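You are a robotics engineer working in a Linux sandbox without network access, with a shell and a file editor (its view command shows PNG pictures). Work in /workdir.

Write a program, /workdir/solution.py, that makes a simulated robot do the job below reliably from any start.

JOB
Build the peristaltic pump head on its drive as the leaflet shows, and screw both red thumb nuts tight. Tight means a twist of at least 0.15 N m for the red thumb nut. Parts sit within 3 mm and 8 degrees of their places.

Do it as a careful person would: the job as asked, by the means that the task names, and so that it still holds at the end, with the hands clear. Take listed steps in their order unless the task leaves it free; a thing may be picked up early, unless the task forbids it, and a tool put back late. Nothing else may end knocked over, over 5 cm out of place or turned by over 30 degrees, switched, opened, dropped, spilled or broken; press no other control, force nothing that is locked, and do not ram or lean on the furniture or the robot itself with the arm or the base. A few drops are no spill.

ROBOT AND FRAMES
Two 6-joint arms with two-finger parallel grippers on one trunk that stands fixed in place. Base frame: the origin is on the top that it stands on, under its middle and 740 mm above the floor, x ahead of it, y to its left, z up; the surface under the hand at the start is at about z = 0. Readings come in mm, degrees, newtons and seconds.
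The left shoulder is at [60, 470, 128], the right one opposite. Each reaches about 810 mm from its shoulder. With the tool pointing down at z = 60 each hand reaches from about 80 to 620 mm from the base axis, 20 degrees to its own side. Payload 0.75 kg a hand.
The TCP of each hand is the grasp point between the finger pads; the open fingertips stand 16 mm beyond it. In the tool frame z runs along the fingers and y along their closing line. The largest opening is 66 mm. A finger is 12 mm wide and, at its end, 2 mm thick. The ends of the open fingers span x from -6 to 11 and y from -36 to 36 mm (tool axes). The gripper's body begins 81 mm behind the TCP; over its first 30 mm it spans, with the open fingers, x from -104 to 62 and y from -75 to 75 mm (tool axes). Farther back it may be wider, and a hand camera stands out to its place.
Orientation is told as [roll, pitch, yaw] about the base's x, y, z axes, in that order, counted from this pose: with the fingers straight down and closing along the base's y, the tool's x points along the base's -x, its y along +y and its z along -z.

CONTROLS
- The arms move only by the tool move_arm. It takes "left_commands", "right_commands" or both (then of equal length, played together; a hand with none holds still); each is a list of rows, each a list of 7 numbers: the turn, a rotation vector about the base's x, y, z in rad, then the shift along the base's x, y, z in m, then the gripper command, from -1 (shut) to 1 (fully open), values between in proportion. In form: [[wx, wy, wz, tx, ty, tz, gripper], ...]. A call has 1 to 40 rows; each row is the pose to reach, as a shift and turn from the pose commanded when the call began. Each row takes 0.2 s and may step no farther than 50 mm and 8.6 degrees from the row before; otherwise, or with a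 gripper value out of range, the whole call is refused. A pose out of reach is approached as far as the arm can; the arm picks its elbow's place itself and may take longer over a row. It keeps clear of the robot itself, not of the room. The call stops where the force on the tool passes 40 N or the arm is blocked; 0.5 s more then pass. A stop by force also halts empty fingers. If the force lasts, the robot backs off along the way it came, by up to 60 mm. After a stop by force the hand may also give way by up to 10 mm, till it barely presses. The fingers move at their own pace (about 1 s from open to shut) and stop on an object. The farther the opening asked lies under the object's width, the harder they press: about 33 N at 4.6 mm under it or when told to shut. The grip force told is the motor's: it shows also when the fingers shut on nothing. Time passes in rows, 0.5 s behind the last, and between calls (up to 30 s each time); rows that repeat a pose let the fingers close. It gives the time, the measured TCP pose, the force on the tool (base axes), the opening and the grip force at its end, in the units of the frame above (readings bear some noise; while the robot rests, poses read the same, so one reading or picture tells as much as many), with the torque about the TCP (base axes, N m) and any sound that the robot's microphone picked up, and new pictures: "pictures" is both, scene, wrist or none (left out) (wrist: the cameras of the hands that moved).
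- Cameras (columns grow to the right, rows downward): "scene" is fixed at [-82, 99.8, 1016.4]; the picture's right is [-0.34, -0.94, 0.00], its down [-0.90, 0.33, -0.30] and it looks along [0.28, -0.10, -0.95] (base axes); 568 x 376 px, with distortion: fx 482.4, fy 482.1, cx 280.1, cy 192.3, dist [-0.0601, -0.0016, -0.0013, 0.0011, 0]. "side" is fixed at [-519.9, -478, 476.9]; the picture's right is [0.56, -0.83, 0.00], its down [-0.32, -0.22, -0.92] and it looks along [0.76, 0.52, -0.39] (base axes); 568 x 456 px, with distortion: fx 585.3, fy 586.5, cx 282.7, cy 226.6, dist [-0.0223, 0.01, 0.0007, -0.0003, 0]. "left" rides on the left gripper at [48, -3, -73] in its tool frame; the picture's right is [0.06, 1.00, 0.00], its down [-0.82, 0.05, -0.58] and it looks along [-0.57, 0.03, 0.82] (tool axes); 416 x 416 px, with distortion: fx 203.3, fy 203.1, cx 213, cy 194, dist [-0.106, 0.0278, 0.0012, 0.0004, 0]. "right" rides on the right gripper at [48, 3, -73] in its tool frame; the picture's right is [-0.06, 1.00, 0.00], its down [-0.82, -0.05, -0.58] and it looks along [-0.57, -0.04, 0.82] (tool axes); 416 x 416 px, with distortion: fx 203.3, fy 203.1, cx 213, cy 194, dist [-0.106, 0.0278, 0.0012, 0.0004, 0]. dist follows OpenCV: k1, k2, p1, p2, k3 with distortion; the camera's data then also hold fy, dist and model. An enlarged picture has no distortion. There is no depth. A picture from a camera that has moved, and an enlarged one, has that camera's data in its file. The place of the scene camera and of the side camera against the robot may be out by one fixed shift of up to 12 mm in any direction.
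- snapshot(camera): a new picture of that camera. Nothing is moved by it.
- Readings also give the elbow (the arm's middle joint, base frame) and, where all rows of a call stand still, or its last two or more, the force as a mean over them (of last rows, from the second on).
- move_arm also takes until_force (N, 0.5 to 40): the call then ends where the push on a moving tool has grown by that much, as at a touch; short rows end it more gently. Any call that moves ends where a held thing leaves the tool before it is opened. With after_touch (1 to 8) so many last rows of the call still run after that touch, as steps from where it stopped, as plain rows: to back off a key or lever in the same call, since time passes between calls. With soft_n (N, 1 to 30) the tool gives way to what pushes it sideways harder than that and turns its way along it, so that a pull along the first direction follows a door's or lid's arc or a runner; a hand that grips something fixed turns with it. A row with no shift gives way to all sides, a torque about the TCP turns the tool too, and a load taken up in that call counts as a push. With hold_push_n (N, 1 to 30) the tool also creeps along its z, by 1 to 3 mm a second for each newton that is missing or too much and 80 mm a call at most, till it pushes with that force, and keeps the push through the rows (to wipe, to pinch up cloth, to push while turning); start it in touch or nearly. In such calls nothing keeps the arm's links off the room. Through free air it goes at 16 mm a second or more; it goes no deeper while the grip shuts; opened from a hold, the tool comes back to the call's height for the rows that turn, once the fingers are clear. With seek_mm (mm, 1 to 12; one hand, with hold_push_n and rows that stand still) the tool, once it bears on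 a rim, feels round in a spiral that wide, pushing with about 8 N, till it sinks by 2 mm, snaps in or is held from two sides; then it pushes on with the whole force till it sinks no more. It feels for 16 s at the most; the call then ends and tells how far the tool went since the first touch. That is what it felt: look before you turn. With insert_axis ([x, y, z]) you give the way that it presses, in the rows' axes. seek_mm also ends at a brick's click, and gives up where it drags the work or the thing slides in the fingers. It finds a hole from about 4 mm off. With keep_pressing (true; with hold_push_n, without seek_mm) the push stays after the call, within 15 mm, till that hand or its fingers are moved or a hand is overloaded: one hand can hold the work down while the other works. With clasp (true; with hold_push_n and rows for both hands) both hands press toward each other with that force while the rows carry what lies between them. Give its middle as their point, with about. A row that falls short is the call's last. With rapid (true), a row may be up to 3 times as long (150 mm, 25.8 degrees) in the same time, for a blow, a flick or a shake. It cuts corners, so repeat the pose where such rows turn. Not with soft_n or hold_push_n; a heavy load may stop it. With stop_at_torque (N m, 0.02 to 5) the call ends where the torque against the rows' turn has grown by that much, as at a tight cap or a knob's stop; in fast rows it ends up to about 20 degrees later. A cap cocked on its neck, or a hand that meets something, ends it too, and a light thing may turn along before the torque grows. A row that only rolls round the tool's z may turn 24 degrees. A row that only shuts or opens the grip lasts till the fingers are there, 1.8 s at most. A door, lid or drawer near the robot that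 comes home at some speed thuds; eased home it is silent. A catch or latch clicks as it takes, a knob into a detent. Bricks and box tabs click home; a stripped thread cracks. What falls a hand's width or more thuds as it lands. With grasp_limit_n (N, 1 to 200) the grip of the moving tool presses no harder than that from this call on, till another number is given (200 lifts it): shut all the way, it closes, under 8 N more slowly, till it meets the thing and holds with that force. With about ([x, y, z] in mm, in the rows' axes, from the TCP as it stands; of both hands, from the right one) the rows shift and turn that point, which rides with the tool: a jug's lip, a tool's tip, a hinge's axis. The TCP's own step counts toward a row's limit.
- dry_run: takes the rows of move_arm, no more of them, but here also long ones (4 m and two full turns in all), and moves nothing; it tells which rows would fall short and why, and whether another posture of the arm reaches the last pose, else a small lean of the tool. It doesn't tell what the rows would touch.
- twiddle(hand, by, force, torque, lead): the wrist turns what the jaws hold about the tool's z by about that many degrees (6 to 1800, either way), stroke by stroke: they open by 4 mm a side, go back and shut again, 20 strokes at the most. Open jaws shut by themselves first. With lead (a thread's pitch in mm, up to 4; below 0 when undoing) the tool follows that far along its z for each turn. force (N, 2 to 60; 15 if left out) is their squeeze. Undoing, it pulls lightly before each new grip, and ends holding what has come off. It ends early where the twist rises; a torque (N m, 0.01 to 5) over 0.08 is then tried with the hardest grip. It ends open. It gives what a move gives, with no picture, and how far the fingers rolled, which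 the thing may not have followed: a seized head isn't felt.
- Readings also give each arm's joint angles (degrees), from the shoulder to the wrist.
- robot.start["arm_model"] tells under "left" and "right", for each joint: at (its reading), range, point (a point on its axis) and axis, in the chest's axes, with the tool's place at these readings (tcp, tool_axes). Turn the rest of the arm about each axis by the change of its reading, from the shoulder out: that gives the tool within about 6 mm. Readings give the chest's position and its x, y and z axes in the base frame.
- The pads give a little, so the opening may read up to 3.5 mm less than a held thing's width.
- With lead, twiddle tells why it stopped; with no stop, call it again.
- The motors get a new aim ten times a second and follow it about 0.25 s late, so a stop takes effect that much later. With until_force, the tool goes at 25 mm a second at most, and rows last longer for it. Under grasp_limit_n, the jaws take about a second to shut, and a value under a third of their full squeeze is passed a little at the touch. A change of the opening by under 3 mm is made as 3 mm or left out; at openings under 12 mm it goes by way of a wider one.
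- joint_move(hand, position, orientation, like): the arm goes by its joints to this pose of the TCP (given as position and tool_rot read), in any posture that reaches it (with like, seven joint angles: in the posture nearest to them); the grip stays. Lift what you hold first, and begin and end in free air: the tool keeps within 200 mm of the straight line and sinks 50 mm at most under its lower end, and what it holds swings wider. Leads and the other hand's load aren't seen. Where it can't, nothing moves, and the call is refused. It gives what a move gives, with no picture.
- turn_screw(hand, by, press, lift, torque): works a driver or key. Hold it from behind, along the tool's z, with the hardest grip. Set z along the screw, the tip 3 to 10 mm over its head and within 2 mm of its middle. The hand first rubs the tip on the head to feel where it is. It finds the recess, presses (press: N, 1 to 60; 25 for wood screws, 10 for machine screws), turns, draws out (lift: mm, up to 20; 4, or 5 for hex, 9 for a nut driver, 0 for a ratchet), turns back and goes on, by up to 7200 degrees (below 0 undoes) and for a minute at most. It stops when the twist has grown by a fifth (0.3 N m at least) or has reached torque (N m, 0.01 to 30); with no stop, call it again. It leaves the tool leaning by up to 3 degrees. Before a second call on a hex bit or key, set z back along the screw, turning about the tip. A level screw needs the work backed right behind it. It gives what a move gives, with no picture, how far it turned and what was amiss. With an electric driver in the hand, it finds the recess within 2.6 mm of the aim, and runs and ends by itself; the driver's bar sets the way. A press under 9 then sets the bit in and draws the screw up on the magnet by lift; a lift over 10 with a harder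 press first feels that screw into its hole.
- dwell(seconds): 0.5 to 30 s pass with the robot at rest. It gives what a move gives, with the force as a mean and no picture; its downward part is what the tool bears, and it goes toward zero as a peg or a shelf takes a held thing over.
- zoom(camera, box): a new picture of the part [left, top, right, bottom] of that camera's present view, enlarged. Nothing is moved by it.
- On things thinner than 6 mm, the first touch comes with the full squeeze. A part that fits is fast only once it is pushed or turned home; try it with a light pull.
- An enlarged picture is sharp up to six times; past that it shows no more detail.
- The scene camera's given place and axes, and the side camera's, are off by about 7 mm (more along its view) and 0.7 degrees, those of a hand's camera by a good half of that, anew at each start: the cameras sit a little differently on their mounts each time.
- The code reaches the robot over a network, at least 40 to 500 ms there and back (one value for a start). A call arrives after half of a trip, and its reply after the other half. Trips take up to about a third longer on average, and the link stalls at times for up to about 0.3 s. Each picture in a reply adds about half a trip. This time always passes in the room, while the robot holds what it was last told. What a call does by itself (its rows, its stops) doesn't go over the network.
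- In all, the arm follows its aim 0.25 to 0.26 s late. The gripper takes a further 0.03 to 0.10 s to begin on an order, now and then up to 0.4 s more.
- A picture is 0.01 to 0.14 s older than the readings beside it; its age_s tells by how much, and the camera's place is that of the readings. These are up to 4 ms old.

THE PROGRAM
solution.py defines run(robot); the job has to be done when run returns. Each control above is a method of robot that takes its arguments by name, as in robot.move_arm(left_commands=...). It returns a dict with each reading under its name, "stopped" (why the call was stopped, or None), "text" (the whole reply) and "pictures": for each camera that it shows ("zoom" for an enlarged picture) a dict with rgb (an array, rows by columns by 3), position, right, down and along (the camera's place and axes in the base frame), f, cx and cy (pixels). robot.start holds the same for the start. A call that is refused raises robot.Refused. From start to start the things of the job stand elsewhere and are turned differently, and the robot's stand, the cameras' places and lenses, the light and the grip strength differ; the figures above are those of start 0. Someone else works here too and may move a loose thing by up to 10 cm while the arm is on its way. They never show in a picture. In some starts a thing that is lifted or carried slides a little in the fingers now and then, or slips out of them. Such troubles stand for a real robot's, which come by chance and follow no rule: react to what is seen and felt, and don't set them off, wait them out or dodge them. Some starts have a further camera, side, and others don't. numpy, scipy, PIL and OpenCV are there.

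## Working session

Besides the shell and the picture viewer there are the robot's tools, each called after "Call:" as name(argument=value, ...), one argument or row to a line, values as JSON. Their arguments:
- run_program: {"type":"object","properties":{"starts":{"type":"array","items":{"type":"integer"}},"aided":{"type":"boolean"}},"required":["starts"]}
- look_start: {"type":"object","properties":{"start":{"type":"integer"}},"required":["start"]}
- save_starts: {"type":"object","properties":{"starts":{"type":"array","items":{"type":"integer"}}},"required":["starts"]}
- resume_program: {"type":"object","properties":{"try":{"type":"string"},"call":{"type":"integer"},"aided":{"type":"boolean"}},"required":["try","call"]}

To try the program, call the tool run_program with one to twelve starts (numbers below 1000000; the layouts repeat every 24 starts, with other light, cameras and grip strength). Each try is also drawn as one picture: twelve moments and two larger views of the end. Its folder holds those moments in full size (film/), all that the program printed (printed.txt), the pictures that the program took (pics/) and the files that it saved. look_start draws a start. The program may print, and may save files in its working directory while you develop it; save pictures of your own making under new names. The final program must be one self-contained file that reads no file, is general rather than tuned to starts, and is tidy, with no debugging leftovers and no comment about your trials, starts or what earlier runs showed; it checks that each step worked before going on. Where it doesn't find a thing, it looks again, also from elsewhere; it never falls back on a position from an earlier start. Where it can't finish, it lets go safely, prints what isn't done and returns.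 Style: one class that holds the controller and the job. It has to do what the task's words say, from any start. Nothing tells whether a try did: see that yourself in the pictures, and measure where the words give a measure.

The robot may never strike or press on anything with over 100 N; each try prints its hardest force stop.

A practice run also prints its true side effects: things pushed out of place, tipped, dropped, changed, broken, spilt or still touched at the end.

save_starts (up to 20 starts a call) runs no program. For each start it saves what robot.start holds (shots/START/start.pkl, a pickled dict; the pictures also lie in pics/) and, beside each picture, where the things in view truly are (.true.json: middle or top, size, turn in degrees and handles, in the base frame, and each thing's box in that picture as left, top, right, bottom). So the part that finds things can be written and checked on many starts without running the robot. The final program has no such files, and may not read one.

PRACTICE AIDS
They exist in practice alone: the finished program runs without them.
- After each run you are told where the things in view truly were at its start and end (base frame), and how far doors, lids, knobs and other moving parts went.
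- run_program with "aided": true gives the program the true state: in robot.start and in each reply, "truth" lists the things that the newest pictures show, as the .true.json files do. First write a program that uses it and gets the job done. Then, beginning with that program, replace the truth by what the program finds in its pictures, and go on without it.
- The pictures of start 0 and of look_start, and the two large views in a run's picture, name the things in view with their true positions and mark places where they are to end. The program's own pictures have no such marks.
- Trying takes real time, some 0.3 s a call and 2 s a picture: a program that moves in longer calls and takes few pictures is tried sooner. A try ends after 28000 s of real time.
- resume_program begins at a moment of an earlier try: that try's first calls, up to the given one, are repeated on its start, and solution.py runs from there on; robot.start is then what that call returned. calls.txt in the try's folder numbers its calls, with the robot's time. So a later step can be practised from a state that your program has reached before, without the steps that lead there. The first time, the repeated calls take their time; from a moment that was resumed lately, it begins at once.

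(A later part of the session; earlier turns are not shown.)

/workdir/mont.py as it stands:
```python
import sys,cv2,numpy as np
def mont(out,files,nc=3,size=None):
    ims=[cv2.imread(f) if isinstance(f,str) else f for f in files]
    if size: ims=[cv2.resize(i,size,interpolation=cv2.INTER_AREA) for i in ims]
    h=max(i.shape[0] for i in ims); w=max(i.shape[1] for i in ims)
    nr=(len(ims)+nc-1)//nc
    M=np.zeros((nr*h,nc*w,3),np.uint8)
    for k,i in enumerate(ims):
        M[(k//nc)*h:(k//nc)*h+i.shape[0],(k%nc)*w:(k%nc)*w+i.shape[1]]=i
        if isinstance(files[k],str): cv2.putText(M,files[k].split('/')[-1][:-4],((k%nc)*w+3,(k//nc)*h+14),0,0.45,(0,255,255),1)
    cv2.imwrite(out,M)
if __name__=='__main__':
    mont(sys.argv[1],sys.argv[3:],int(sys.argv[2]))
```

View /tmp/a.png

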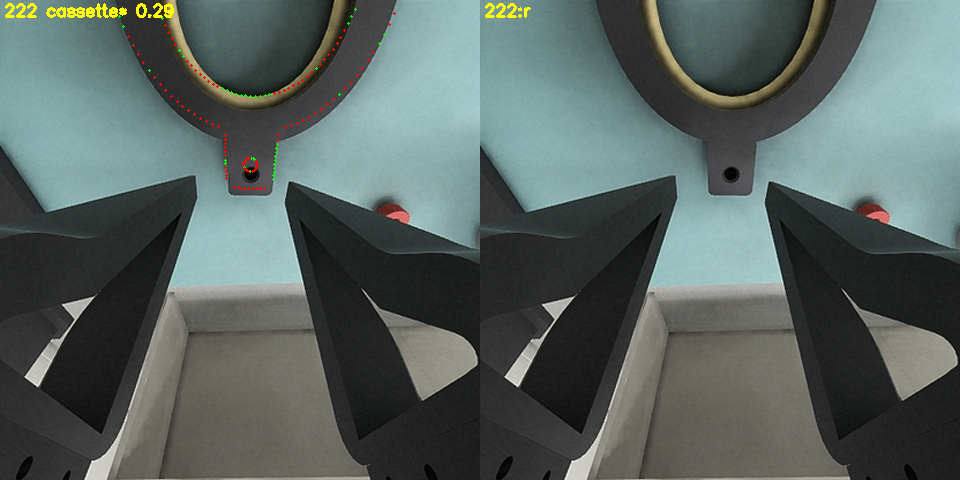

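```bash
cd /workdir && cat src/a_vision.py
```

```text
# ---------------------------------------------------------------- frames and cameras

def frame(rot=None, pos=(0.0, 0.0, 0.0)):
    """A 4 x 4 pose from a rotation matrix and a position."""
    pose = np.eye(4)
    if rot is not None:
        pose[:3, :3] = rot
    pose[:3, 3] = pos
    return pose


def turn(vector):
    return cv2.Rodrigues(np.array(vector, float))[0]


def turn_of(rot):
    return Rotation.from_matrix(rot).as_rotvec()


def about_z(degrees):
    return turn([0.0, 0.0, np.radians(degrees)])


def inverse(pose):
    return frame(pose[:3, :3].T, -pose[:3, :3].T @ pose[:3, 3])


def carry(pose, points):
    return np.asarray(points, float) @ pose[:3, :3].T + pose[:3, 3]


def yaw_of(pose):
    return np.degrees(np.arctan2(pose[1, 0] - pose[0, 1], pose[0, 0] + pose[1, 1]))


def tilt_of(pose):
    return np.degrees(np.arccos(np.clip(pose[2, 2], -1.0, 1.0)))


def wrap(angle, period=360.0):
    return (angle + period / 2) % period - period / 2


def unit(vector):
    vector = np.asarray(vector, float)
    return vector / (np.linalg.norm(vector, axis=-1, keepdims=True) + 1e-12)


def cross(a, b):
    return np.array([a[1] * b[2] - a[2] * b[1], a[2] * b[0] - a[0] * b[2], a[0] * b[1] - a[1] * b[0]])


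def swing_between(start, end):
    """The shortest turn from one direction to another."""
    axis = cross(start, end)
    return unit(axis) * np.arctan2(np.linalg.norm(axis), np.dot(start, end))


def gap(start, end):
    """The shift and the turn from one pose to another."""
    return np.concatenate([end[:3, 3] - start[:3, 3], turn_of(end[:3, :3] @ start[:3, :3].T)])


def view_of(picture):
    """A picture with its lens data and its camera's pose (columns: right, down, along)."""
    axes = np.column_stack([picture["right"], picture["down"], picture["along"]])
    left, _, right = np.linalg.svd(axes)
    dist = picture.get("dist")
    return SimpleNamespace(
        rgb=np.asarray(picture["rgb"], np.float32), pose=frame(left @ right, picture["position"]),
        focal=np.array([picture["f"], picture.get("fy") or picture["f"]], float),
        centre=np.array([picture["cx"], picture["cy"]], float),
        dist=np.zeros(5) if dist is None else np.asarray(dist, float), screens=[], masks=None)


def project(view, points):
    """Pixels of points; those behind or far beside the camera land far outside the picture."""
    local = (np.asarray(points, float) - view.pose[:3, 3]) @ view.pose[:3, :3]
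    depth = np.maximum(local[..., 2], 1e-3)
    x, y = np.clip(local[..., 0] / depth, -3, 3), np.clip(local[..., 1] / depth, -3, 3)
    k1, k2, p1, p2, k3 = view.dist
    r2 = np.minimum(x * x + y * y, 2.5)
    radial = 1 + r2 * (k1 + r2 * (k2 + r2 * k3))
    bent = np.stack([x * radial + 2 * p1 * x * y + p2 * (r2 + 2 * x * x),
                     y * radial + p1 * (r2 + 2 * y * y) + 2 * p2 * x * y], axis=-1)
    return bent * view.focal + view.centre


def rays(view, pixels):
    """Unit directions of the sight lines through pixels."""
    matrix = np.array([[view.focal[0], 0, view.centre[0]], [0, view.focal[1], view.centre[1]], [0, 0, 1]])
    flat = cv2.undistortPoints(np.asarray(pixels, float).reshape(-1, 1, 2), matrix, view.dist).reshape(-1, 2)
    return unit(np.column_stack([flat, np.ones(len(flat))]) @ view.pose[:3, :3].T)


def on_level(view, pixels, height):
    """Where the sight lines through pixels meet a level plane."""
    ways = rays(view, pixels)
    return view.pose[:3, 3] + ways * ((height - view.pose[2, 3]) / np.minimum(ways[:, 2], -1e-3))[:, None]


def in_picture(view, pixels, margin=0.0):
    rows, columns = view.rgb.shape[:2]
    return ((pixels[..., 0] > margin) & (pixels[..., 0] < columns - 1 - margin)
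            & (pixels[..., 1] > margin) & (pixels[..., 1] < rows - 1 - margin))


def sampled(image, pixels, border=cv2.BORDER_CONSTANT):
    """An image's values at a table of pixels."""
    return cv2.remap(image, pixels.astype(np.float32), None, cv2.INTER_LINEAR, borderMode=border)


# ---------------------------------------------------------------- shapes
# A shape is a set of edge samples, each with the normals of the two faces that meet there,
# plus the round walls whose outline depends on the viewpoint, and solids that hide things.
# An edge's tint is the colour direction in which the part stands out from its surroundings.
# Wide searches use a rough shape without the fine detail, where there is one.

ANY, BLUE, RED, BRASS, DARK, LIGHT, GREY = range(7)
TINTS = np.array([[0, 0, 0], [0, -1, 1], [1, -1, 0], [1, 0, -1], [-0.3, -0.5, -0.2], [1, 0, 0], [2, -2, 0]], float)


def new_shape():
    return SimpleNamespace(edges=[], walls=[], solids=[], hollows=[], rough=None)


def solid(kind, z0, z1, bottom, top=None):
    """A box (x0, x1, y0, y1), a cone (x, y, radius) or a half ring (inner, outer), which may taper."""
    return kind, z0, z1, np.array(bottom, float), None if top is None else np.subtract(top, bottom)


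def add_edge(shape, points, along, normal_a, normal_b, tint, crease):
    count = len(points)
    columns = [np.broadcast_to(np.asarray(v, float), (count, 3)) for v in (points, along, normal_a, normal_b)]
    shape.edges.append(np.column_stack(columns + [np.full(count, tint), np.full(count, float(crease))]))


def add_ring(shape, centre, before, corner, after, tint, crease=False, span=(0.0, 360.0)):
    """The circular edge at one corner (r, z) of a turned profile that has its material on the left."""
    count = int((24 if corner[0] < 6 else 56 if corner[0] < 15 else 112) * (span[1] - span[0]) / 360)
    angle = np.radians(span[0] + (np.arange(count) + 0.5) * (span[1] - span[0]) / count)
    out = np.column_stack([np.cos(angle), np.sin(angle), np.zeros(count)])
    normals = []
    for start, end in ((before, corner), (corner, after)):
        step = unit(np.subtract(end, start))
        normals.append(out * step[1] - UP * step[0])
    add_edge(shape, out * corner[0] + [centre[0], centre[1], corner[1]], np.cross(UP, out), *normals, tint, crease)


def add_line(shape, start, end, normal_a, normal_b, tint, crease=False, pitch=2.0):
    start, end = np.asarray(start, float), np.asarray(end, float)
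    count = int(max(4, round(np.linalg.norm(end - start) / pitch)))
    share = ((np.arange(count) + 0.5) / count)[:, None]
    add_edge(shape, start + share * (end - start), unit(end - start), normal_a, normal_b, tint, crease)


def add_turned(shape, centre, profile, tint, creases=(), bare=()):
    """An upright turned solid; its profile (r, z) runs from the bottom outward, up and back inward."""
    for i in range(1, len(profile) - 1):
        if i not in bare:
            add_ring(shape, centre, *profile[i - 1:i + 2], tint, i in creases)
    for (r0, z0), (r1, z1) in zip(profile, profile[1:]):
        if z1 > z0:
            shape.solids.append(solid("cone", z0, z1, (*centre, r0), None if r0 == r1 else (*centre, r1)))
            if r0 == r1 and z1 - z0 > 3:
                shape.walls.append((centre[0], centre[1], r0, z0, z1, tint))


def add_pin(shape, centre, radius, foot, top, chamfer):
    profile = [(0, foot), (radius, foot), (radius, top - chamfer), (radius - chamfer, top), (0, top)]
    add_turned(shape, centre, profile, ANY, creases=(2, 3), bare=(1,))


def add_bore(shape, centre, radius, sink, top, tint=ANY):
    """The mouth of a countersunk hole."""
    profile = [(radius + 2 * sink, top), (radius + sink, top), (radius, top - sink), (radius, top - 2 * sink)]
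    add_ring(shape, centre, *profile[1:], tint, True)
    shape.hollows.append(solid("cone", top - sink, top + 1e-3, (*centre, radius), (*centre, radius + sink)))


def distance(solids, points):
    """About how far points lie outside the solids; negative inside."""
    x, y, z = points[..., 0], points[..., 1], points[..., 2]
    least = np.full(x.shape, np.inf)
    for kind, z0, z1, size, taper in solids:
        if taper is not None:
            share = np.clip((z - z0) / (z1 - z0), 0, 1)
            size = [start + share * change if change else start for start, change in zip(size, taper)]
        if kind == "box":
            aside = np.maximum(np.maximum(size[0] - x, x - size[1]), np.maximum(size[2] - y, y - size[3]))
        elif kind == "cone":
            aside = np.hypot(x - size[0], y - size[1]) - size[2]
        else:
            radius = np.hypot(x, y)
            aside = np.maximum(np.maximum(size[0] - radius, radius - size[1]), -y)
        least = np.minimum(least, np.maximum(aside, np.maximum(z0 - z, z - z1)))
    return least


def skin(solids, pitch):
    """Points on the solids' sides, about pitch apart."""
    def spaced(start, end, length):
        return np.linspace(start, end, int(np.ceil(length / pitch)) + 1)

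    points = []
    for kind, z0, z1, bottom, taper in solids:
        for z in spaced(z0, z1, z1 - z0):
            size = bottom if taper is None else bottom + taper * (z - z0) / (z1 - z0)
            if kind == "box":
                xs, ys = spaced(*size[:2], size[1] - size[0]), spaced(*size[2:], size[3] - size[2])
                points += [(x, y, z) for x in xs for y in ys if z in (z0, z1) or x in size[:2] or y in size[2:]]
            elif kind == "cone":
                points += [(size[0] + size[2] * np.cos(a), size[1] + size[2] * np.sin(a), z)
                           for a in spaced(0, 2 * np.pi, 2 * np.pi * size[2] + pitch)[1:]]
            else:
                points += [(r * np.cos(a), r * np.sin(a), z) for r in size for a in spaced(0, np.pi, np.pi * r)]
    return np.array(points)


def finished(shape, pitch=6.0):
    """The shape with its skin and the ball that holds it."""
    shape.skin = skin(shape.solids, pitch)
    shape.middle = (shape.skin.min(0) + shape.skin.max(0)) / 2
    shape.radius = np.linalg.norm(shape.skin - shape.middle, axis=1).max()
    return shape


def body(*solids, pitch=20.0):
    shape = new_shape()
    shape.solids += solids
    return finished(shape, pitch)


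def stacked(*layers):
    """Shapes, each raised by a height, as one shape."""
    whole = new_shape()
    for shape, lift in layers:
        whole.edges += [edge + lift * np.eye(edge.shape[1])[2] for edge in shape.edges]
        whole.walls += [(x, y, radius, z0 + lift, z1 + lift, tint) for x, y, radius, z0, z1, tint in shape.walls]
        whole.solids += [(kind, z0 + lift, z1 + lift, *sizes) for kind, z0, z1, *sizes in shape.solids]
        whole.hollows += [(kind, z0 + lift, z1 + lift, *sizes) for kind, z0, z1, *sizes in shape.hollows]
    if layers[0][0].rough:
        whole.rough = stacked(*((shape.rough or shape, lift) for shape, lift in layers))
    return finished(whole)


def outline(shape, eye):
    """Edge samples for an eye in the shape's frame: place, direction, outward normal, tint, and which count."""
    table = np.vstack(shape.edges)
    points, along, normal_a, normal_b = (table[:, i:i + 3] for i in (0, 3, 6, 9))
    sight = unit(eye - points)
    front_a, front_b = (normal_a * sight).sum(1), (normal_b * sight).sum(1)
    contour = front_a * front_b < 0
    counts = contour | ((table[:, 13] > 0) & (front_a > 0) & (front_b > 0))
    parts = [(points, along, normal_a + normal_b, np.where(contour, table[:, 12], ANY), counts)]
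    for x, y, radius, z0, z1, tint in shape.walls:
        toward = eye[:2] - (x, y)
        spread = np.arccos(min(1.0, radius / (np.linalg.norm(toward) + 1e-9)))
        for angle in np.arctan2(toward[1], toward[0]) + np.array([spread, -spread]):
            out = np.array([np.cos(angle), np.sin(angle), 0.0])
            heights = np.linspace(z0, z1, 12)[1:-1]
            each = np.ones((10, 1))
            parts.append((out * radius + [x, y, 0] + heights[:, None] * UP, each * UP, each * out,
                          np.full(10, tint), np.full(10, spread > 0.5)))
    points, along, out, tint, counts = (np.concatenate(column) for column in zip(*parts))
    return points, along, out, tint.astype(int), counts


SIGHT_STEPS = np.concatenate([np.arange(0.7, 8, 1.2), np.arange(9, 30, 2.0), np.arange(30, 90, 4.0)])


def self_hidden(shape, points, eye):
    if not shape.solids:
        return np.zeros(len(points), bool)
    path = points[:, None] + unit(eye - points)[:, None] * SIGHT_STEPS[SIGHT_STEPS < 2 * shape.radius, None]
    return ((distance(shape.solids, path) < -0.03) & (distance(shape.hollows, path) > 0.03)).any(1)


def screened(points, eye, screens):
    """Which points are hidden from an eye by screens, (shape, pose, margin) each."""
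    blocked = np.zeros(len(points), bool)
    ways, lengths = unit(eye - points), np.linalg.norm(eye - points, axis=1)
    for shape, pose, margin in screens:
        toward, radius = carry(pose, shape.middle) - points, shape.radius + margin
        along = (toward * ways).sum(1)
        near = ~blocked & (along > -radius) & (np.linalg.norm(toward - along[:, None] * ways, axis=1) < radius)
        if near.any():
            steps = np.clip(along[near, None] + np.arange(-radius, radius, 2.0), 0, lengths[near, None])
            path = points[near, None] + ways[near, None] * steps[..., None]
            blocked[near] = (distance(shape.solids, carry(inverse(pose), path)) < margin).any(1)
    return blocked


# ---------------------------------------------------------------- fitting shapes to pictures

def find_edges(view, pixels, normals, tints, reach):
    """Distance along each normal to the likeliest edge within reach, and that edge's strength."""
    steps = np.arange(-reach - 3, reach + 4, dtype=float)
    sideways = np.column_stack([-normals[:, 1], normals[:, 0]])
    lines = pixels[:, None] + steps[:, None] * normals[:, None]
    profile = sum(sampled(view.rgb, lines + shift * sideways[:, None], cv2.BORDER_REPLICATE)
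                  for shift in (-1.2, 0.0, 1.2)) / 3
    slopes = []
    for values in (np.log(profile + 14.0), profile):
        rise = -gaussian_filter1d(values, 0.9, axis=1, order=1, mode="nearest")
        tinted = np.einsum("nmc,nc->nm", rise, TINTS[tints])
        slopes.append(np.where((tints == ANY)[:, None], np.sqrt((rise ** 2).mean(2)), np.maximum(tinted, 0)))
    relative, plain = slopes
    peak = np.zeros(relative.shape, bool)
    peak[:, 3:-3] = (relative[:, 3:-3] >= relative[:, 2:-4]) & (relative[:, 3:-3] > relative[:, 4:-2])
    best = np.argmax(peak * np.sqrt(relative) * np.exp(-0.5 * (steps / (reach + 0.5)) ** 2), axis=1)
    each = np.arange(len(best))
    window = np.clip(best[:, None] + np.arange(-2, 3), 0, len(steps) - 1)
    mass = plain[each[:, None], window]
    mass = np.maximum(mass - 0.4 * mass.max(1, keepdims=True), 0) + 1e-9
    return (mass * steps[window]).sum(1) / mass.sum(1), relative[each, best] * peak[each, best]


def match_edges(shape, pose, view, reach, screens=()):
    """Pair the shape's visible edge samples with edges in a picture, within reach (mm)."""
    eye = carry(inverse(pose), view.pose[:3, 3])
    points, along, out, tints, counts = outline(shape, eye)
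    index = np.flatnonzero(counts & in_picture(view, project(view, carry(pose, points)), 5))
    index = index[~screened(carry(pose, points[index]), view.pose[:3, 3], [*screens, *view.screens])]
    index = index[~self_hidden(shape, points[index], eye)]
    if len(index) < 3:
        return None
    points, along, out, tints = points[index], along[index], out[index], tints[index]
    pixels = project(view, carry(pose, points))
    tangent = unit(project(view, carry(pose, points + 0.1 * along)) - pixels)
    normals = np.column_stack([tangent[:, 1], -tangent[:, 0]])
    normals *= np.where(((project(view, carry(pose, points + 0.1 * out)) - pixels) * normals).sum(1) < 0, -1, 1)[:, None]
    scale = view.focal[0] / np.median(np.linalg.norm(points - eye, axis=1))
    reach = int(np.clip(round(reach * scale), 2, 60))
    offsets, strength = find_edges(view, pixels, normals, tints, reach)
    return SimpleNamespace(view=view, points=points, normals=normals, reach=reach, slack=max(1.0, 0.3 * scale),
                           spots=pixels + offsets[:, None] * normals, weight=np.clip((strength - 0.008) / 0.03, 0, 1))


def misses(match, pose):
    return ((project(match.view, carry(pose, match.points)) - match.spots) * match.normals).sum(1)


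def nudged(pose, step):
    return frame(turn(step[3:]) @ pose[:3, :3], pose[:3, 3] + step[:3])


def fit_shape(shape, guess, view, reaches, spread, screens=()):
    """Fit a shape's pose to a picture, narrowing the search through reaches (mm).

    spread tells how well the guess is known: mm along, then degrees about, the three axes.
    The result's share is the part of the visible outline that lies on an edge in the picture.
    """
    pose = guess.copy()
    prior = 1 / np.concatenate([spread[:3], np.radians(spread[3:])])
    probes = np.diag([0.01] * 3 + [1e-4] * 3)
    for reach in reaches:
        match = match_edges(shape.rough if shape.rough and reach > 2.5 else shape, pose, view, reach, screens)
        if match is None:
            return SimpleNamespace(pose=guess, share=0.0, count=0, error=np.array(spread, float), match=None)
        miss = misses(match, pose)
        slope = np.column_stack([(misses(match, nudged(pose, probe)) - miss) / probe.sum() for probe in probes])
        for narrowing in (0.6, 0.4, 0.25, 0.2):
            width = max(0.6, narrowing * match.reach)
            weight = match.weight / (1 + (miss / (1.5 * width)) ** 2) ** 2 / (2.5 * width) ** 2
            firmness = np.diag(prior ** 2) + slope.T @ (slope * weight[:, None])
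            pose = nudged(pose, np.linalg.solve(firmness, -prior ** 2 * gap(guess, pose) - slope.T @ (weight * miss)))
            miss = misses(match, pose)
    good = (np.abs(miss) < match.slack) & (match.weight > 0.25)
    error = np.sqrt(np.diag(np.linalg.inv(firmness))) * np.array([1, 1, 1] + [180 / np.pi] * 3)
    return SimpleNamespace(pose=pose, share=good.mean(), count=int(good.sum()), error=error, match=match)
```

```bash
cd /workdir && export OMP_NUM_THREADS=1; python3 fitpics.py 029_start148 /tmp/a.png 136 136:r; grep -h "fit drive" runs/029_start14*/trace.txt | awk '{for(i=1;i<=NF;i++) if($i ~ /^[01]\.[0-9]+\/[0-9]+$/) printf "%s ", $i}'; echo; cat src/b_parts.py
```

```text
0.66/488 0.67/498 0.72/487 0.79/529 0.74/483 0.74/481 0.68/442 0.73/506 0.70/219 0.72/232 0.71/257 0.68/238 0.59/215 0.63/235 0.70/297 0.64/284 0.61/207 0.62/209 0.78/185 0.71/156 0.82/134 0.72/139 0.68/334 0.70/308 0.66/319 0.73/397 0.71/398 0.72/382 0.70/430 0.71/420 0.70/302 0.73/323 0.68/403 0.73/361 0.64/446 0.71/492 0.75/523 0.76/513 0.62/187 0.68/213 0.74/209 0.69/211 0.59/248 0.61/257 0.45/157 0.46/153 0.52/114 0.53/132 0.78/259 0.79/238 0.64/121 0.64/132 0.71/145 0.71/147 0.70/191 0.82/214 0.70/400 0.76/338 0.68/316 0.70/306 0.73/425 0.79/412 
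# ---------------------------------------------------------------- the parts (mm)

DECK = 66.0                      # height of the drive's top
COLLAR, SHAFT_TOP, STUD_TOP = DECK + 3.2, DECK + 49.7, DECK + 36.2
STUD, DOWELS = (0.0, 64.0), ((42.0, -26.0), (-42.0, -26.0))
PINS = ((21.0, 0.0), (0.0, 21.0), (-21.0, 0.0), (0.0, -21.0))
ROTOR_DISC, ROTOR_HUB, ROTOR_PIN = 6.0, 25.7, 32.0
SLAB = 6.0                       # height of the rest's slab


def disc_shape(radius, height, chamfer, tint):
    shape = new_shape()
    profile = [(0, 0), (radius - chamfer, 0), (radius, chamfer), (radius, height - chamfer),
               (radius - chamfer, height), (0, height)]
    add_turned(shape, (0, 0), profile, tint, creases=(3,))
    return finished(shape)


def rotor_shape():
    shape = disc_shape(29.0, ROTOR_DISC, 0.5, BLUE)
    shape.rough = disc_shape(29.0, ROTOR_DISC, 0.5, BLUE)
    add_turned(shape, (0, 0), [(0, ROTOR_DISC), (10.5, ROTOR_DISC), (10.5, ROTOR_HUB), (0, ROTOR_HUB)],
               ANY, creases=(2,), bare=(1,))
    shape.walls.pop()
    for quarter, pin in enumerate(PINS):
        add_pin(shape, pin, 2.5, ROTOR_DISC, ROTOR_PIN, 1.0)
        side = about_z(90 * quarter)
        add_line(shape, side @ [5.3, -4.5, ROTOR_HUB], side @ [5.3, 4.5, ROTOR_HUB], UP, -side[:, 0], ANY, True, 1.0)
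    return finished(shape)


def plate_shape():
    shape = disc_shape(29.0, 8.0, 0.47, BLUE)
    shape.rough = disc_shape(29.0, 8.0, 0.47, BLUE)
    for pin in PINS:
        add_bore(shape, pin, 2.92, 0.95, 8.0)
    add_bore(shape, (0, 0), 3.42, 0.95, 8.0)
    return finished(shape)


def roller_shape(tint):
    shape = disc_shape(8.0, 19.0, 0.6, tint)
    add_bore(shape, (0, 0), 2.73, 1.03, 19.0)
    return finished(shape)


def nut_shape():
    shape = new_shape()
    profile = [(0, 0), (7.0, 0), (7.0, 4.5), (9.9, 4.5), (9.9, 13.65), (9.55, 14.0), (0, 14.0)]
    add_turned(shape, (0, 0), profile, RED, creases=(5,), bare=(2,))
    add_bore(shape, (0, 0), 3.35, 0.4, 14.0)
    return finished(shape)


def cassette_shape():
    shape = new_shape()
    outer, inner, height, foot = 49.0, 35.0, 26.0, -35.9
    for level, face, profile in ((height, UP, [(outer, 0), (outer, height), (0, height)]),
                                 (0.0, -UP, [(0, 0), (outer, 0), (outer, height)])):
        on_top = level > 0
        add_line(shape, (-9, 76, level), (9, 76, level), face, (0, 1, 0), DARK, on_top)
        for side, span in ((1, (0, 74)), (-1, (106, 180))):
            add_ring(shape, (0, 0), *profile, DARK, on_top, span)
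            add_line(shape, (side * outer, foot, level), (side * outer, 0, level), face, (side, 0, 0), DARK, on_top)
            add_line(shape, (side * 12, 49, level), (side * 12, 72, level), face, (side, 0, 0), DARK, on_top)
            add_line(shape, (side * 48, foot, level), (side * 37, foot, level), face, (0, -1, 0), DARK, on_top)
    add_ring(shape, (0, 0), (outer, height), (inner, height), (inner, 0), ANY, True, (0, 180))
    for side, dowel in zip((1, -1), DOWELS):
        add_line(shape, (side * inner, -30, height), (side * inner, 0, height), UP, (-side, 0, 0), ANY, True)
        add_line(shape, (side * outer, foot, 1), (side * outer, foot, 25), (0, -1, 0), (side, 0, 0), DARK)
        add_bore(shape, dowel, 2.91, 1.0, height)
        shape.solids += [solid("box", 0, height, (*sorted((side * inner, side * outer)), foot, 0)),
                         solid("box", 12, 23, (*sorted((side * 28.5, side * inner)), foot - 14, 0))]
    add_bore(shape, STUD, 3.35, 1.0, height)
    shape.solids += [solid("arc", 0, height, (inner, outer)), solid("arc", 12, 20, (28.5, inner)),
                     solid("box", 0, height, (-12, 12, 40, 76))]
    return finished(shape)


def housing_shape(profile):
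    """The drive's box and collar; the profile (half width, z) runs from the bottom outward, up and back inward."""
    shape = new_shape()
    for quarter in range(4):
        out, along = about_z(90 * quarter).T[:2]
        for before, corner, after in zip(profile, profile[1:], profile[2:]):
            middle = out * (corner[0] + 6 * (quarter % 2)) + (0, 14, corner[1])
            normals = [out * step[1] - UP * step[0] for step in unit(np.diff([before, corner, after], axis=0))]
            on_deck = corner[1] == DECK
            add_line(shape, middle - 62 * along, middle + 62 * along, *normals, ANY if on_deck else GREY, on_deck, 3.0)
    add_turned(shape, (0, 0), [(0, DECK), (10.7, DECK), (10.7, COLLAR - 0.3), (10.4, COLLAR), (0, COLLAR)], BRASS)
    return shape


def drive_shape():
    """The drive, with its origin on the table under the shaft and its y toward the stud."""
    shape = housing_shape([(0, 5), (68, 5), (70, 9), (70, 59.5), (69.2, 61.6), (66.1, 64), (66.1, DECK), (0, DECK)])
    shape.rough = finished(housing_shape([(0, 5), (69.5, 5), (69, 63), (0, 63)]))
    square, taper = DECK + 23.3, DECK + 26.2
    for quarter in range(4):
        side = about_z(90 * quarter)
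        slope = side @ unit([2.9, 0, 1.8])
        add_line(shape, side @ [4.95, 4.95, COLLAR + 1], side @ [4.95, 4.95, square - 1], side[:, 0], side[:, 1], ANY, True)
        add_line(shape, side @ [4.95, -4, square], side @ [4.95, 4, square], side[:, 0], slope, ANY, True)
        add_line(shape, side @ [4.95, -4, COLLAR], side @ [4.95, 4, COLLAR], side[:, 0], UP, ANY, True)
    shape.solids += [solid("box", 9, 59.5, (-70, 70, -62, 90)), solid("box", 5, DECK, (-66, 66, -58, 86)),
                     solid("box", COLLAR, square, (-4.95, 4.95, -4.95, 4.95)),
                     solid("box", square, taper, (-3.2, 3.2, -3.2, 3.2))]
    add_pin(shape, (0, 0), 2.93, taper, SHAFT_TOP, 1.0)
    add_pin(shape, STUD, 2.93, DECK, STUD_TOP, 1.0)
    for dowel in DOWELS:
        add_pin(shape, dowel, 2.35, DECK, DECK + 14, 0.8)
    return finished(shape)


def mast_shape():
    """The robot's own trunk."""
    shape = new_shape()
    add_turned(shape, (0, 0), [(0, 0), (49, 0), (49, 45), (0, 45)], GREY)
    shape.solids += [solid("cone", 45, 64, (0, 0, 44)), solid("cone", 64, 86, (0, 0, 32)),
                     solid("box", 86, 104, (-23, 23, -23, 23)), solid("cone", 104, 500, (0, 0, 19), (-155, 0, 24))]
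    return finished(shape, 20.0)


def rest_shape():
    """The slab with two pedestals that the plate lies on."""
    shape = new_shape()
    for quarter in range(4):
        (out, along), (half, length) = about_z(90 * quarter).T[:2], ((84, 42), (42, 84))[quarter % 2]
        for level, face in ((0.0, -UP), (SLAB, UP)):
            middle = half * out + level * UP
            add_line(shape, middle - (length - 4) * along, middle + (length - 4) * along, out, face, GREY, pitch=4.0)
    shape.solids += [solid("box", 0, SLAB, (-84, 84, -42, 42))] + [solid("cone", SLAB, 18, (x, 0, 15)) for x in (44, -44)]
    return finished(shape, 20.0)


SHAPES = {
    "rotor": rotor_shape(), "plate": plate_shape(), "roller": roller_shape(LIGHT), "nut": nut_shape(),
    "held roller": roller_shape(ANY),
    "cassette": cassette_shape(), "drive": drive_shape(), "mast": mast_shape(), "rest": rest_shape(),
    "leaflet": body(solid("box", 0, 265, (-210, 210, -96, 96), (-210, 210, 48, 96))),
    "arm foot": body(solid("cone", 0, 22, (0, 0, 110)), solid("cone", 22, 85, (0, 0, 72)),
                     solid("cone", 85, 175, (0, 0, 50))),
    "guard": body(solid("cone", 0, 88, (0, 0, 120))),       # round an arm's foot, where the robot may refuse to go
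}
SHAPES["drive with plate"] = stacked(
    (SHAPES["drive"], 0.0), (SHAPES["rotor"].rough, COLLAR), (SHAPES["plate"].rough, COLLAR + ROTOR_HUB),
    (body(solid("cone", ROTOR_DISC, ROTOR_HUB, (0, 0, 28.0))), COLLAR))
SHAPES["drive with cassette"] = stacked((SHAPES["drive with plate"], 0.0), (SHAPES["cassette"], DECK))


def new_thing(kind, pose, doubt=0.0, loose=False):
    """Something in the room; doubt tells by how much (mm) it may be out of that pose."""
    return SimpleNamespace(kind=kind, shape=SHAPES[kind], pose=pose, doubt=doubt, loose=loose, barred=[], strikes=0)


def middle_of(thing):
    return carry(thing.pose, thing.shape.middle)


def upended(shape, pose):
    return pose @ frame(turn([np.pi, 0.0, 0.0]), 2 * shape.middle[2] * UP)


def likewise(part, pose):
    """Of the poses in which a part looks the same, one with its former top on top, and level if it lies on its side."""
    if part.kind in ("roller", "plate") and pose[:3, 2] @ (part.pose[:3, 2] + UP) < 0:
        pose = upended(part.shape, pose)
    if part.kind in ("roller", "nut") and 45 < tilt_of(pose) < 135:
        pose = pose @ frame(about_z(np.degrees(np.arctan2(pose[2, 1], pose[2, 0]))))
    return pose


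def lowest(shape, pose):
    return carry(pose, shape.skin)[:, 2].min()
```

View /tmp/a.png

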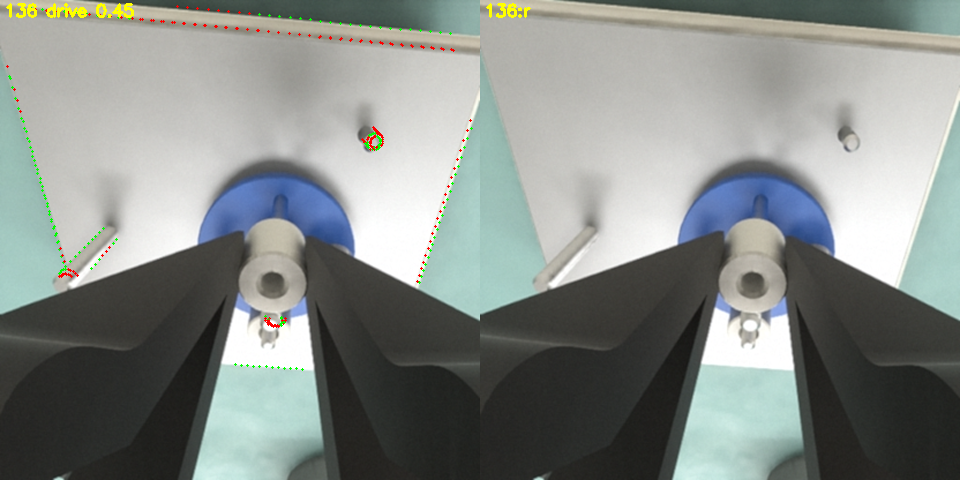

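```bash
cd /workdir && cat src/c_arms.py; cat lib.py
```

```text
# ---------------------------------------------------------------- the arms

FINGERTIP, PAD, FULL_OPENING = 16.0, 3.9, 66.0       # tool z of the tips, tool x of their middle
DOWN = np.diag([-1.0, 1.0, -1.0])
# How far an arm may differ from its readings: six joints, its foot's shift and its foot's tilt.
ARM_SPREAD = np.concatenate([np.radians([1.5, 0.7, 0.7, 3.5, 2.5, 3.0]), [6.0, 4.0, 1.5], np.radians([0.35, 0.35])])


def new_arm(name, start):
    model = start["arm_model"][name]
    chest = frame(np.array(start["chest axes"], float).T, start["chest position"])
    moving = [i for i, (low, high) in enumerate(model["range"]) if high > low]
    points = carry(chest, np.array(model["point"])[moving])
    tool = chest @ frame(Rotation.from_matrix(np.array(model["tool_axes"]).T).as_matrix(), model["tcp"])
    shoulder, elbow, wrist = points[1], points[2], points[4]
    arm = SimpleNamespace(
        name=name, side=np.sign(shoulder[1]), moving=moving, rest=np.radians(model["at"])[moving], points=points,
        axes=unit(np.array(model["axis"])[moving] @ chest[:3, :3].T), tool=tool, shoulder=shoulder,
        upper=np.linalg.norm(elbow - shoulder), fore=np.linalg.norm(wrist - elbow),
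        hand=np.linalg.norm(tool[:3, 3] - wrist), errors=np.zeros(len(ARM_SPREAD)), asked=FULL_OPENING, load=None,
        guard=new_thing("guard", frame(None, shoulder * [1, 1, 0])))
    take_readings(arm, start)
    arm.handed = np.sign(arm.axes[5] @ tool[:3, 2])
    arm.lead = np.minimum(*give(arm, arm.joints))
    arm.mount = inverse(arm.read) @ view_of(start["pictures"][name]).pose
    arm.lens = view_of(start["pictures"][name])
    return arm


def take_readings(arm, reply):
    rot = Rotation.from_euler("xyz", reply[arm.name + "_tool_rot"], degrees=True).as_matrix() @ DOWN
    arm.read = frame(rot, reply[arm.name + "_position"])
    arm.joints = solve(arm, arm.read, np.radians(reply[arm.name + "_joint angles"])[arm.moving])
    arm.opening = reply[arm.name + "_gripper_width"]
    arm.force = np.array(reply[arm.name + "_ft_force"], float)
    arm.twist = reply[arm.name + "_moment"][2]


def forward(arm, joints):
    """The tool's pose at these joint angles, and how it moves with each of them."""
    chain, points, axes = np.eye(4), [], []
    for point, axis, angle in zip(arm.points, arm.axes, joints - arm.rest):
        points.append(chain[:3, :3] @ point + chain[:3, 3])
        axes.append(chain[:3, :3] @ axis)
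        rot = turn(axis * angle)
        chain = chain @ frame(rot, point - rot @ point)
    pose = chain @ arm.tool
    return pose, np.vstack([np.cross(axes, pose[:3, 3] - np.array(points)).T, np.transpose(axes)])


def solve(arm, pose, joints):
    """The joint angles near the given ones that put the tool at a pose."""
    lengths = np.array([1, 1, 1, 200, 200, 200.0])
    for _ in range(12):
        now, slope = forward(arm, joints)
        miss, slope = gap(now, pose) * lengths, slope * lengths[:, None]
        if np.abs(miss).max() < 0.01:
            break
        joints = joints + np.clip(np.linalg.solve(slope.T @ slope + 25 * np.eye(6), slope.T @ miss), -0.3, 0.3)
    return joints


def roll_of(arm):
    """The wrist's roll in degrees, which grows as the hand turns clockwise."""
    return arm.handed * np.degrees(arm.joints[5])


def rolled(arm, joints, degrees):
    return np.append(joints[:5], arm.handed * np.radians(degrees))


def foot_error(arm, errors):
    rot = turn([errors[9], errors[10], 0.0])
    return frame(rot, arm.shoulder - rot @ arm.shoulder + errors[6:9])


def true_pose(arm, joints=None, errors=None):
    """Where the tool really is at these joint readings."""
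    joints = arm.joints if joints is None else joints
    errors = arm.errors if errors is None else errors
    return foot_error(arm, errors) @ forward(arm, joints + errors[:6])[0]


def joints_along(arm, poses):
    """What the joints will read along a path of true poses."""
    joints, stations = arm.joints + arm.errors[:6], []
    for pose in poses:
        joints = solve(arm, inverse(foot_error(arm, arm.errors)) @ pose, joints)
        stations.append(joints - arm.errors[:6])
    return stations


def give(arm, joints):
    """How far each joint sags past its aim, and how far the aim has to run ahead before the joint follows."""
    reach = np.hypot(*(carry(forward(arm, joints)[0], [0, 0, -arm.hand]) - arm.shoulder)[:2])
    return np.radians([[0.0, 0.00316 * reach - 0.15, 0.37, 0.0, 0.0, 0.0], [0.13, 0.26 + 0.00192 * reach, 0.35, 0.1, 0.16, 0.19]])


def commands(arm, stations):
    """The commanded poses that take the joints through stations, from the present one on; the last aim; and
    where friction will let the joints come to rest."""
    lead, last, resting = arm.lead, arm.joints, arm.joints
    before = last + lead - give(arm, last)[0]
    poses = [forward(arm, before)[0]]
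    for joints in stations:
        (sag, play), moves = give(arm, joints), np.abs(joints - last) > 1e-7
        lead, last = np.where(moves, np.clip(lead + 8 * (joints - last), -play, play), lead), joints
        aim, resting = last + lead - sag, np.clip(resting, last + lead - play, last + lead + play)
        shift, spin = np.split(gap(poses[-1], forward(arm, aim)[0]), 2)
        steps = [np.linalg.norm(shift) / 44, np.linalg.norm(spin) / 0.135] if moves[:5].any() else []
        count = 1 + int(max([*steps, abs(aim - before)[5] / (0.135 if steps else 0.4)]))
        poses += [forward(arm, between)[0] for between in np.linspace(before, aim, count + 1)[1:]]
        before = aim
    return poses, last + lead, resting


def rows_of(poses, opening):
    """The rows that lead from the first of some commanded poses through the others."""
    grip, rows, last = float(np.clip(2 * opening / FULL_OPENING - 1, -1, 1)), [], np.zeros(3)
    for pose in poses[1:]:
        shift, spin = np.split(gap(poses[0], pose), 2)
        last = min(spin, spin - 2 * np.pi * unit(spin), key=lambda way: np.linalg.norm(way - last))
        rows.append([*last.tolist(), *(shift / 1000).tolist(), grip])
    return rows


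def trimmed(arm, miss, point):
    """Joint readings that take up a small miss at a point of the tool, sparing the joints that stick most."""
    pose, slope = forward(arm, arm.joints + arm.errors[:6])
    slope[:3] += np.cross(slope[3:].T, pose[:3, :3] @ point).T
    weights = 1 / np.array([0.25, 0.25, 1.0, 0.01, 0.01, 0.007])
    slope, stiffness = slope * weights[:, None], np.diag(np.radians([2, 0.5, 1, 2, 2, 2]) ** -2.0)
    return arm.joints + np.linalg.solve(slope.T @ slope + stiffness, slope.T @ (miss * weights))


def posture(arm, pose):
    """How the arm stands, elbow up, with its tool at a pose (mm and degrees)."""
    shoulder = arm.shoulder + arm.errors[6:9]
    wrist = pose[:3, 3] - arm.hand * pose[:3, 2]
    reach = wrist - shoulder
    span, heading = np.linalg.norm(reach), np.arctan2(reach[1], reach[0])
    across = np.array([-np.sin(heading), np.cos(heading), 0.0])
    raised = np.arccos(np.clip((arm.upper ** 2 + span ** 2 - arm.fore ** 2) / (2 * arm.upper * span), -1, 1))
    elbow = shoulder + turn(-raised * across) @ reach * arm.upper / span
    forearm = unit(wrist - elbow)
    hinge = unit(cross(forearm, pose[:3, 2]))
    return SimpleNamespace(
        shoulder=shoulder, elbow=elbow, wrist=wrist, span=span, heading=np.degrees(heading),
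        bend=np.degrees(np.arccos(np.clip(forearm @ pose[:3, 2], -1, 1))),
        twist=np.degrees(np.arccos(np.clip(hinge @ across, -1, 1))),
        roll=np.degrees(np.arctan2(hinge @ pose[:3, 0], hinge @ pose[:3, 1])))


def strain(arm, pose):
    """How awkward a pose is for an arm: 0 is easy, and infinite is out of its reach."""
    stand = posture(arm, pose)
    spare = arm.upper + arm.fore - stand.span
    if spare < 12 or stand.span < 130 or not 15 < stand.bend < 119 or stand.twist > 75 or abs(stand.roll) > 158:
        return np.inf
    return (max(0.0, 45 - spare) / 12) ** 2 + (max(0.0, abs(stand.roll) - 100) / 40) ** 2 + (stand.twist / 45) ** 2


def tool_pose(position, yaw, swing=(0.0, 0.0, 0.0)):
    return frame(turn(swing) @ about_z(yaw) @ DOWN, position)


def heading_of(tool):
    return yaw_of(tool[:3, :3] @ DOWN)


def glide(arm, start, goal, pace=30.0):
    """Poses along a straight line; the hand turns whichever way its wrist allows."""
    ends = []
    for pose in (start, goal):
        swing, stand = swing_between(-UP, pose[:3, 2]), posture(arm, pose)
        yaw = yaw_of(turn(-swing) @ pose[:3, :3] @ DOWN)
        heading = wrap(stand.heading + 90 * arm.side) - 90 * arm.side
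        ends.append(np.concatenate([pose[:3, 3], swing, [heading - stand.roll + wrap(yaw - heading + stand.roll)]]))
    change = ends[1] - ends[0]
    count = max(np.linalg.norm(change[:3]) / pace, (np.degrees(np.linalg.norm(change[3:6])) + abs(change[6])) / 7)
    count = max(1, int(np.ceil(count)))
    return [tool_pose(at[:3], at[6], at[3:6]) for at in (ends[0] + change * (i + 1) / count for i in range(count))]


def finger_shape(opening):
    """The outline of the two fingers as the hand's camera sees it, in the tool's frame."""
    shape, sight = new_shape(), np.array([-4.0, 0.0, 9.0])
    for side in (1, -1):
        near, far, root, outer, flank = ((x, side * (opening / 2 + y), z) for x, y, z in (
            (8.8, -0.05, 16), (-1.0, -0.15, 15.8), (-21.2, 5.55, -40), (8.8, 1.75, 16), (11.6, 7.85, 2)))
        for start, end, out, pitch in ((near, far, (0, -side, 0), 1.0), (far, root, (0, -side, 0), 2.0),
                                       (outer, flank, (1, 0, 0), 1.0)):
            step = unit(np.subtract(end, start))
            add_line(shape, start + step, end - step, out + sight, out - sight, DARK, pitch=pitch)
    return shape


def finger_solids(opening, side):
    """One finger, from its root to its tip, in the tool's frame."""
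    levels = [(-75, -24, 24, 5, 28), (-50, -29, 30, 5, 28), (-37, -22, 22, 4, 26), (-14, -12, 15, 1, 15),
              (4, -6, 11.3, 0, 7), (FINGERTIP, -3, 9, 0, 2)]
    sizes = [(x0, x1, *sorted((side * (opening / 2 + y0), side * (opening / 2 + y1)))) for _, x0, x1, y0, y1 in levels]
    return [solid("box", levels[i][0], levels[i + 1][0], sizes[i], sizes[i + 1]) for i in range(len(levels) - 1)]


HAND_BODY = skin([solid("box", -96, -75, (-20, 20, -76, 76)), solid("box", -102, -96, (-36, 32, -76, 76)),
                  solid("box", -86, -75, (42, 63, -10, 10), (52, 55, -10, 10)), solid("box", -96, -95, (48, 52, -10, 10)),
                  solid("box", -121, -99, (-116, -39, -22, 22), (-105, -98, -22, 22)),
                  solid("box", -141, -121, (-80, -39, -22, 22), (-116, -39, -22, 22)),
                  solid("cone", -215, -135, (0, 0, 42))], 11.0)


@lru_cache(maxsize=None)
def hand_shape(opening):
    """The fingers as screens, and the hand's skin with the room that each of its points needs."""
    fingers = [finger_solids(opening, side) for side in (1, -1)]
    points = np.vstack([skin(finger[3:], 3.5) for finger in fingers] + [skin(finger[:3], 10.0) for finger in fingers]
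                       + [HAND_BODY])
    return SimpleNamespace(fingers=[body(*finger) for finger in fingers], skin=points,
                           room=np.interp(-points[:, 2], [-5, 20, 80], [0.0, 1.0, 5.0]))


def camera_mount(arm, view):
    """The camera's pose on the hand, from where a picture shows the fingers; None if they aren't made out."""
    shape = finger_shape(view.opening)
    view = SimpleNamespace(**{**vars(view), "pose": arm.mount, "screens": []})
    points, _, out, _, _ = outline(shape, arm.mount[:3, 3])
    points, out = points[points[:, 2] > -5], out[points[:, 2] > -5]
    shifts = np.stack(np.meshgrid(*[np.arange(-12.0, 13)] * 3), axis=-1).reshape(-1, 1, 3)
    light = np.log(cv2.GaussianBlur(view.rgb.mean(2), (0, 0), 1.5) + 15)
    beside, within = (sampled(light, project(view, points + step * unit(out) + shifts)) for step in (1.5, -1.5))
    guess = frame(None, shifts[np.minimum(beside - within, 0.6).mean(1).argmax(), 0])
    fit = fit_shape(shape, guess, view, (2.0, 1.0, 0.6), (8, 8, 8, 0.6, 0.6, 0.6))
    return inverse(fit.pose) @ arm.mount if fit.share > 0.7 and fit.count > 50 else None


def calibrate(arms, sightings):
    """Set the arms' errors so that all sightings of the drive agree, and give the drive's pose."""
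    def unpacked(values):
        errors = {arm.name: part * ARM_SPREAD for arm, part in zip(arms, values[3:].reshape(len(arms), -1))}
        return frame(about_z(values[2]), (values[0], values[1], 0.0)), errors

    def residuals(values):
        drive, errors = unpacked(values)
        return np.concatenate([values[3:]] + [
            gap(drive, true_pose(seen.arm, seen.joints, errors[seen.arm.name]) @ seen.in_tool) / seen.spread
            for seen in sightings])

    last = true_pose(sightings[-1].arm, sightings[-1].joints) @ sightings[-1].in_tool
    start = np.concatenate([last[:2, 3], [yaw_of(last)]] + [arm.errors / ARM_SPREAD for arm in arms])
    drive, errors = unpacked(least_squares(residuals, start, loss="soft_l1", f_scale=2.0).x)
    for arm in arms:
        arm.errors = errors[arm.name]
    return drive


def sighting(view, fit):
    spread = np.hypot(fit.error, [0.4, 0.4, 0.4, 0.25, 0.25, 0.25])
    return SimpleNamespace(arm=view.arm, joints=view.joints, in_tool=inverse(view.tool) @ fit.pose,
                           spread=np.concatenate([spread[:3], np.radians(spread[3:])]))


def placed(view):
    """A hand camera's view, put where the arm's calibration says it was taken."""
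    view.tool = true_pose(view.arm, view.joints)
    view.pose = view.tool @ view.arm.mount
    view.screens = [(finger, view.tool, 0.6) for finger in hand_shape(round(view.opening)).fingers]
    return view
import glob,pickle,time,sys
for _f in sorted(glob.glob('/workdir/src/*.py')): exec(compile(open(_f).read(),_f,'exec'))
from mont import mont
np.set_printoptions(precision=2,suppress=True,linewidth=200)
def draw(view,fit,k=2,base=None):
    im=cv2.resize(view.rgb[...,::-1].astype(np.uint8),None,fx=k,fy=k,interpolation=cv2.INTER_CUBIC) if base is None else base
    for m in [fit.match] if fit.match else []:
        if m.view is not view: continue
        u=project(view,carry(fit.pose,m.points)); ms=misses(m,fit.pose)
        for p,e,w in zip(u,ms,m.weight):
            c=(0,255,0) if abs(e)<m.slack and w>0.25 else (0,0,255)
            cv2.circle(im,(int(round((p[0]+.5)*k*4-2)),int(round((p[1]+.5)*k*4-2))),4,c,-1,cv2.LINE_AA,2)
    return im
```

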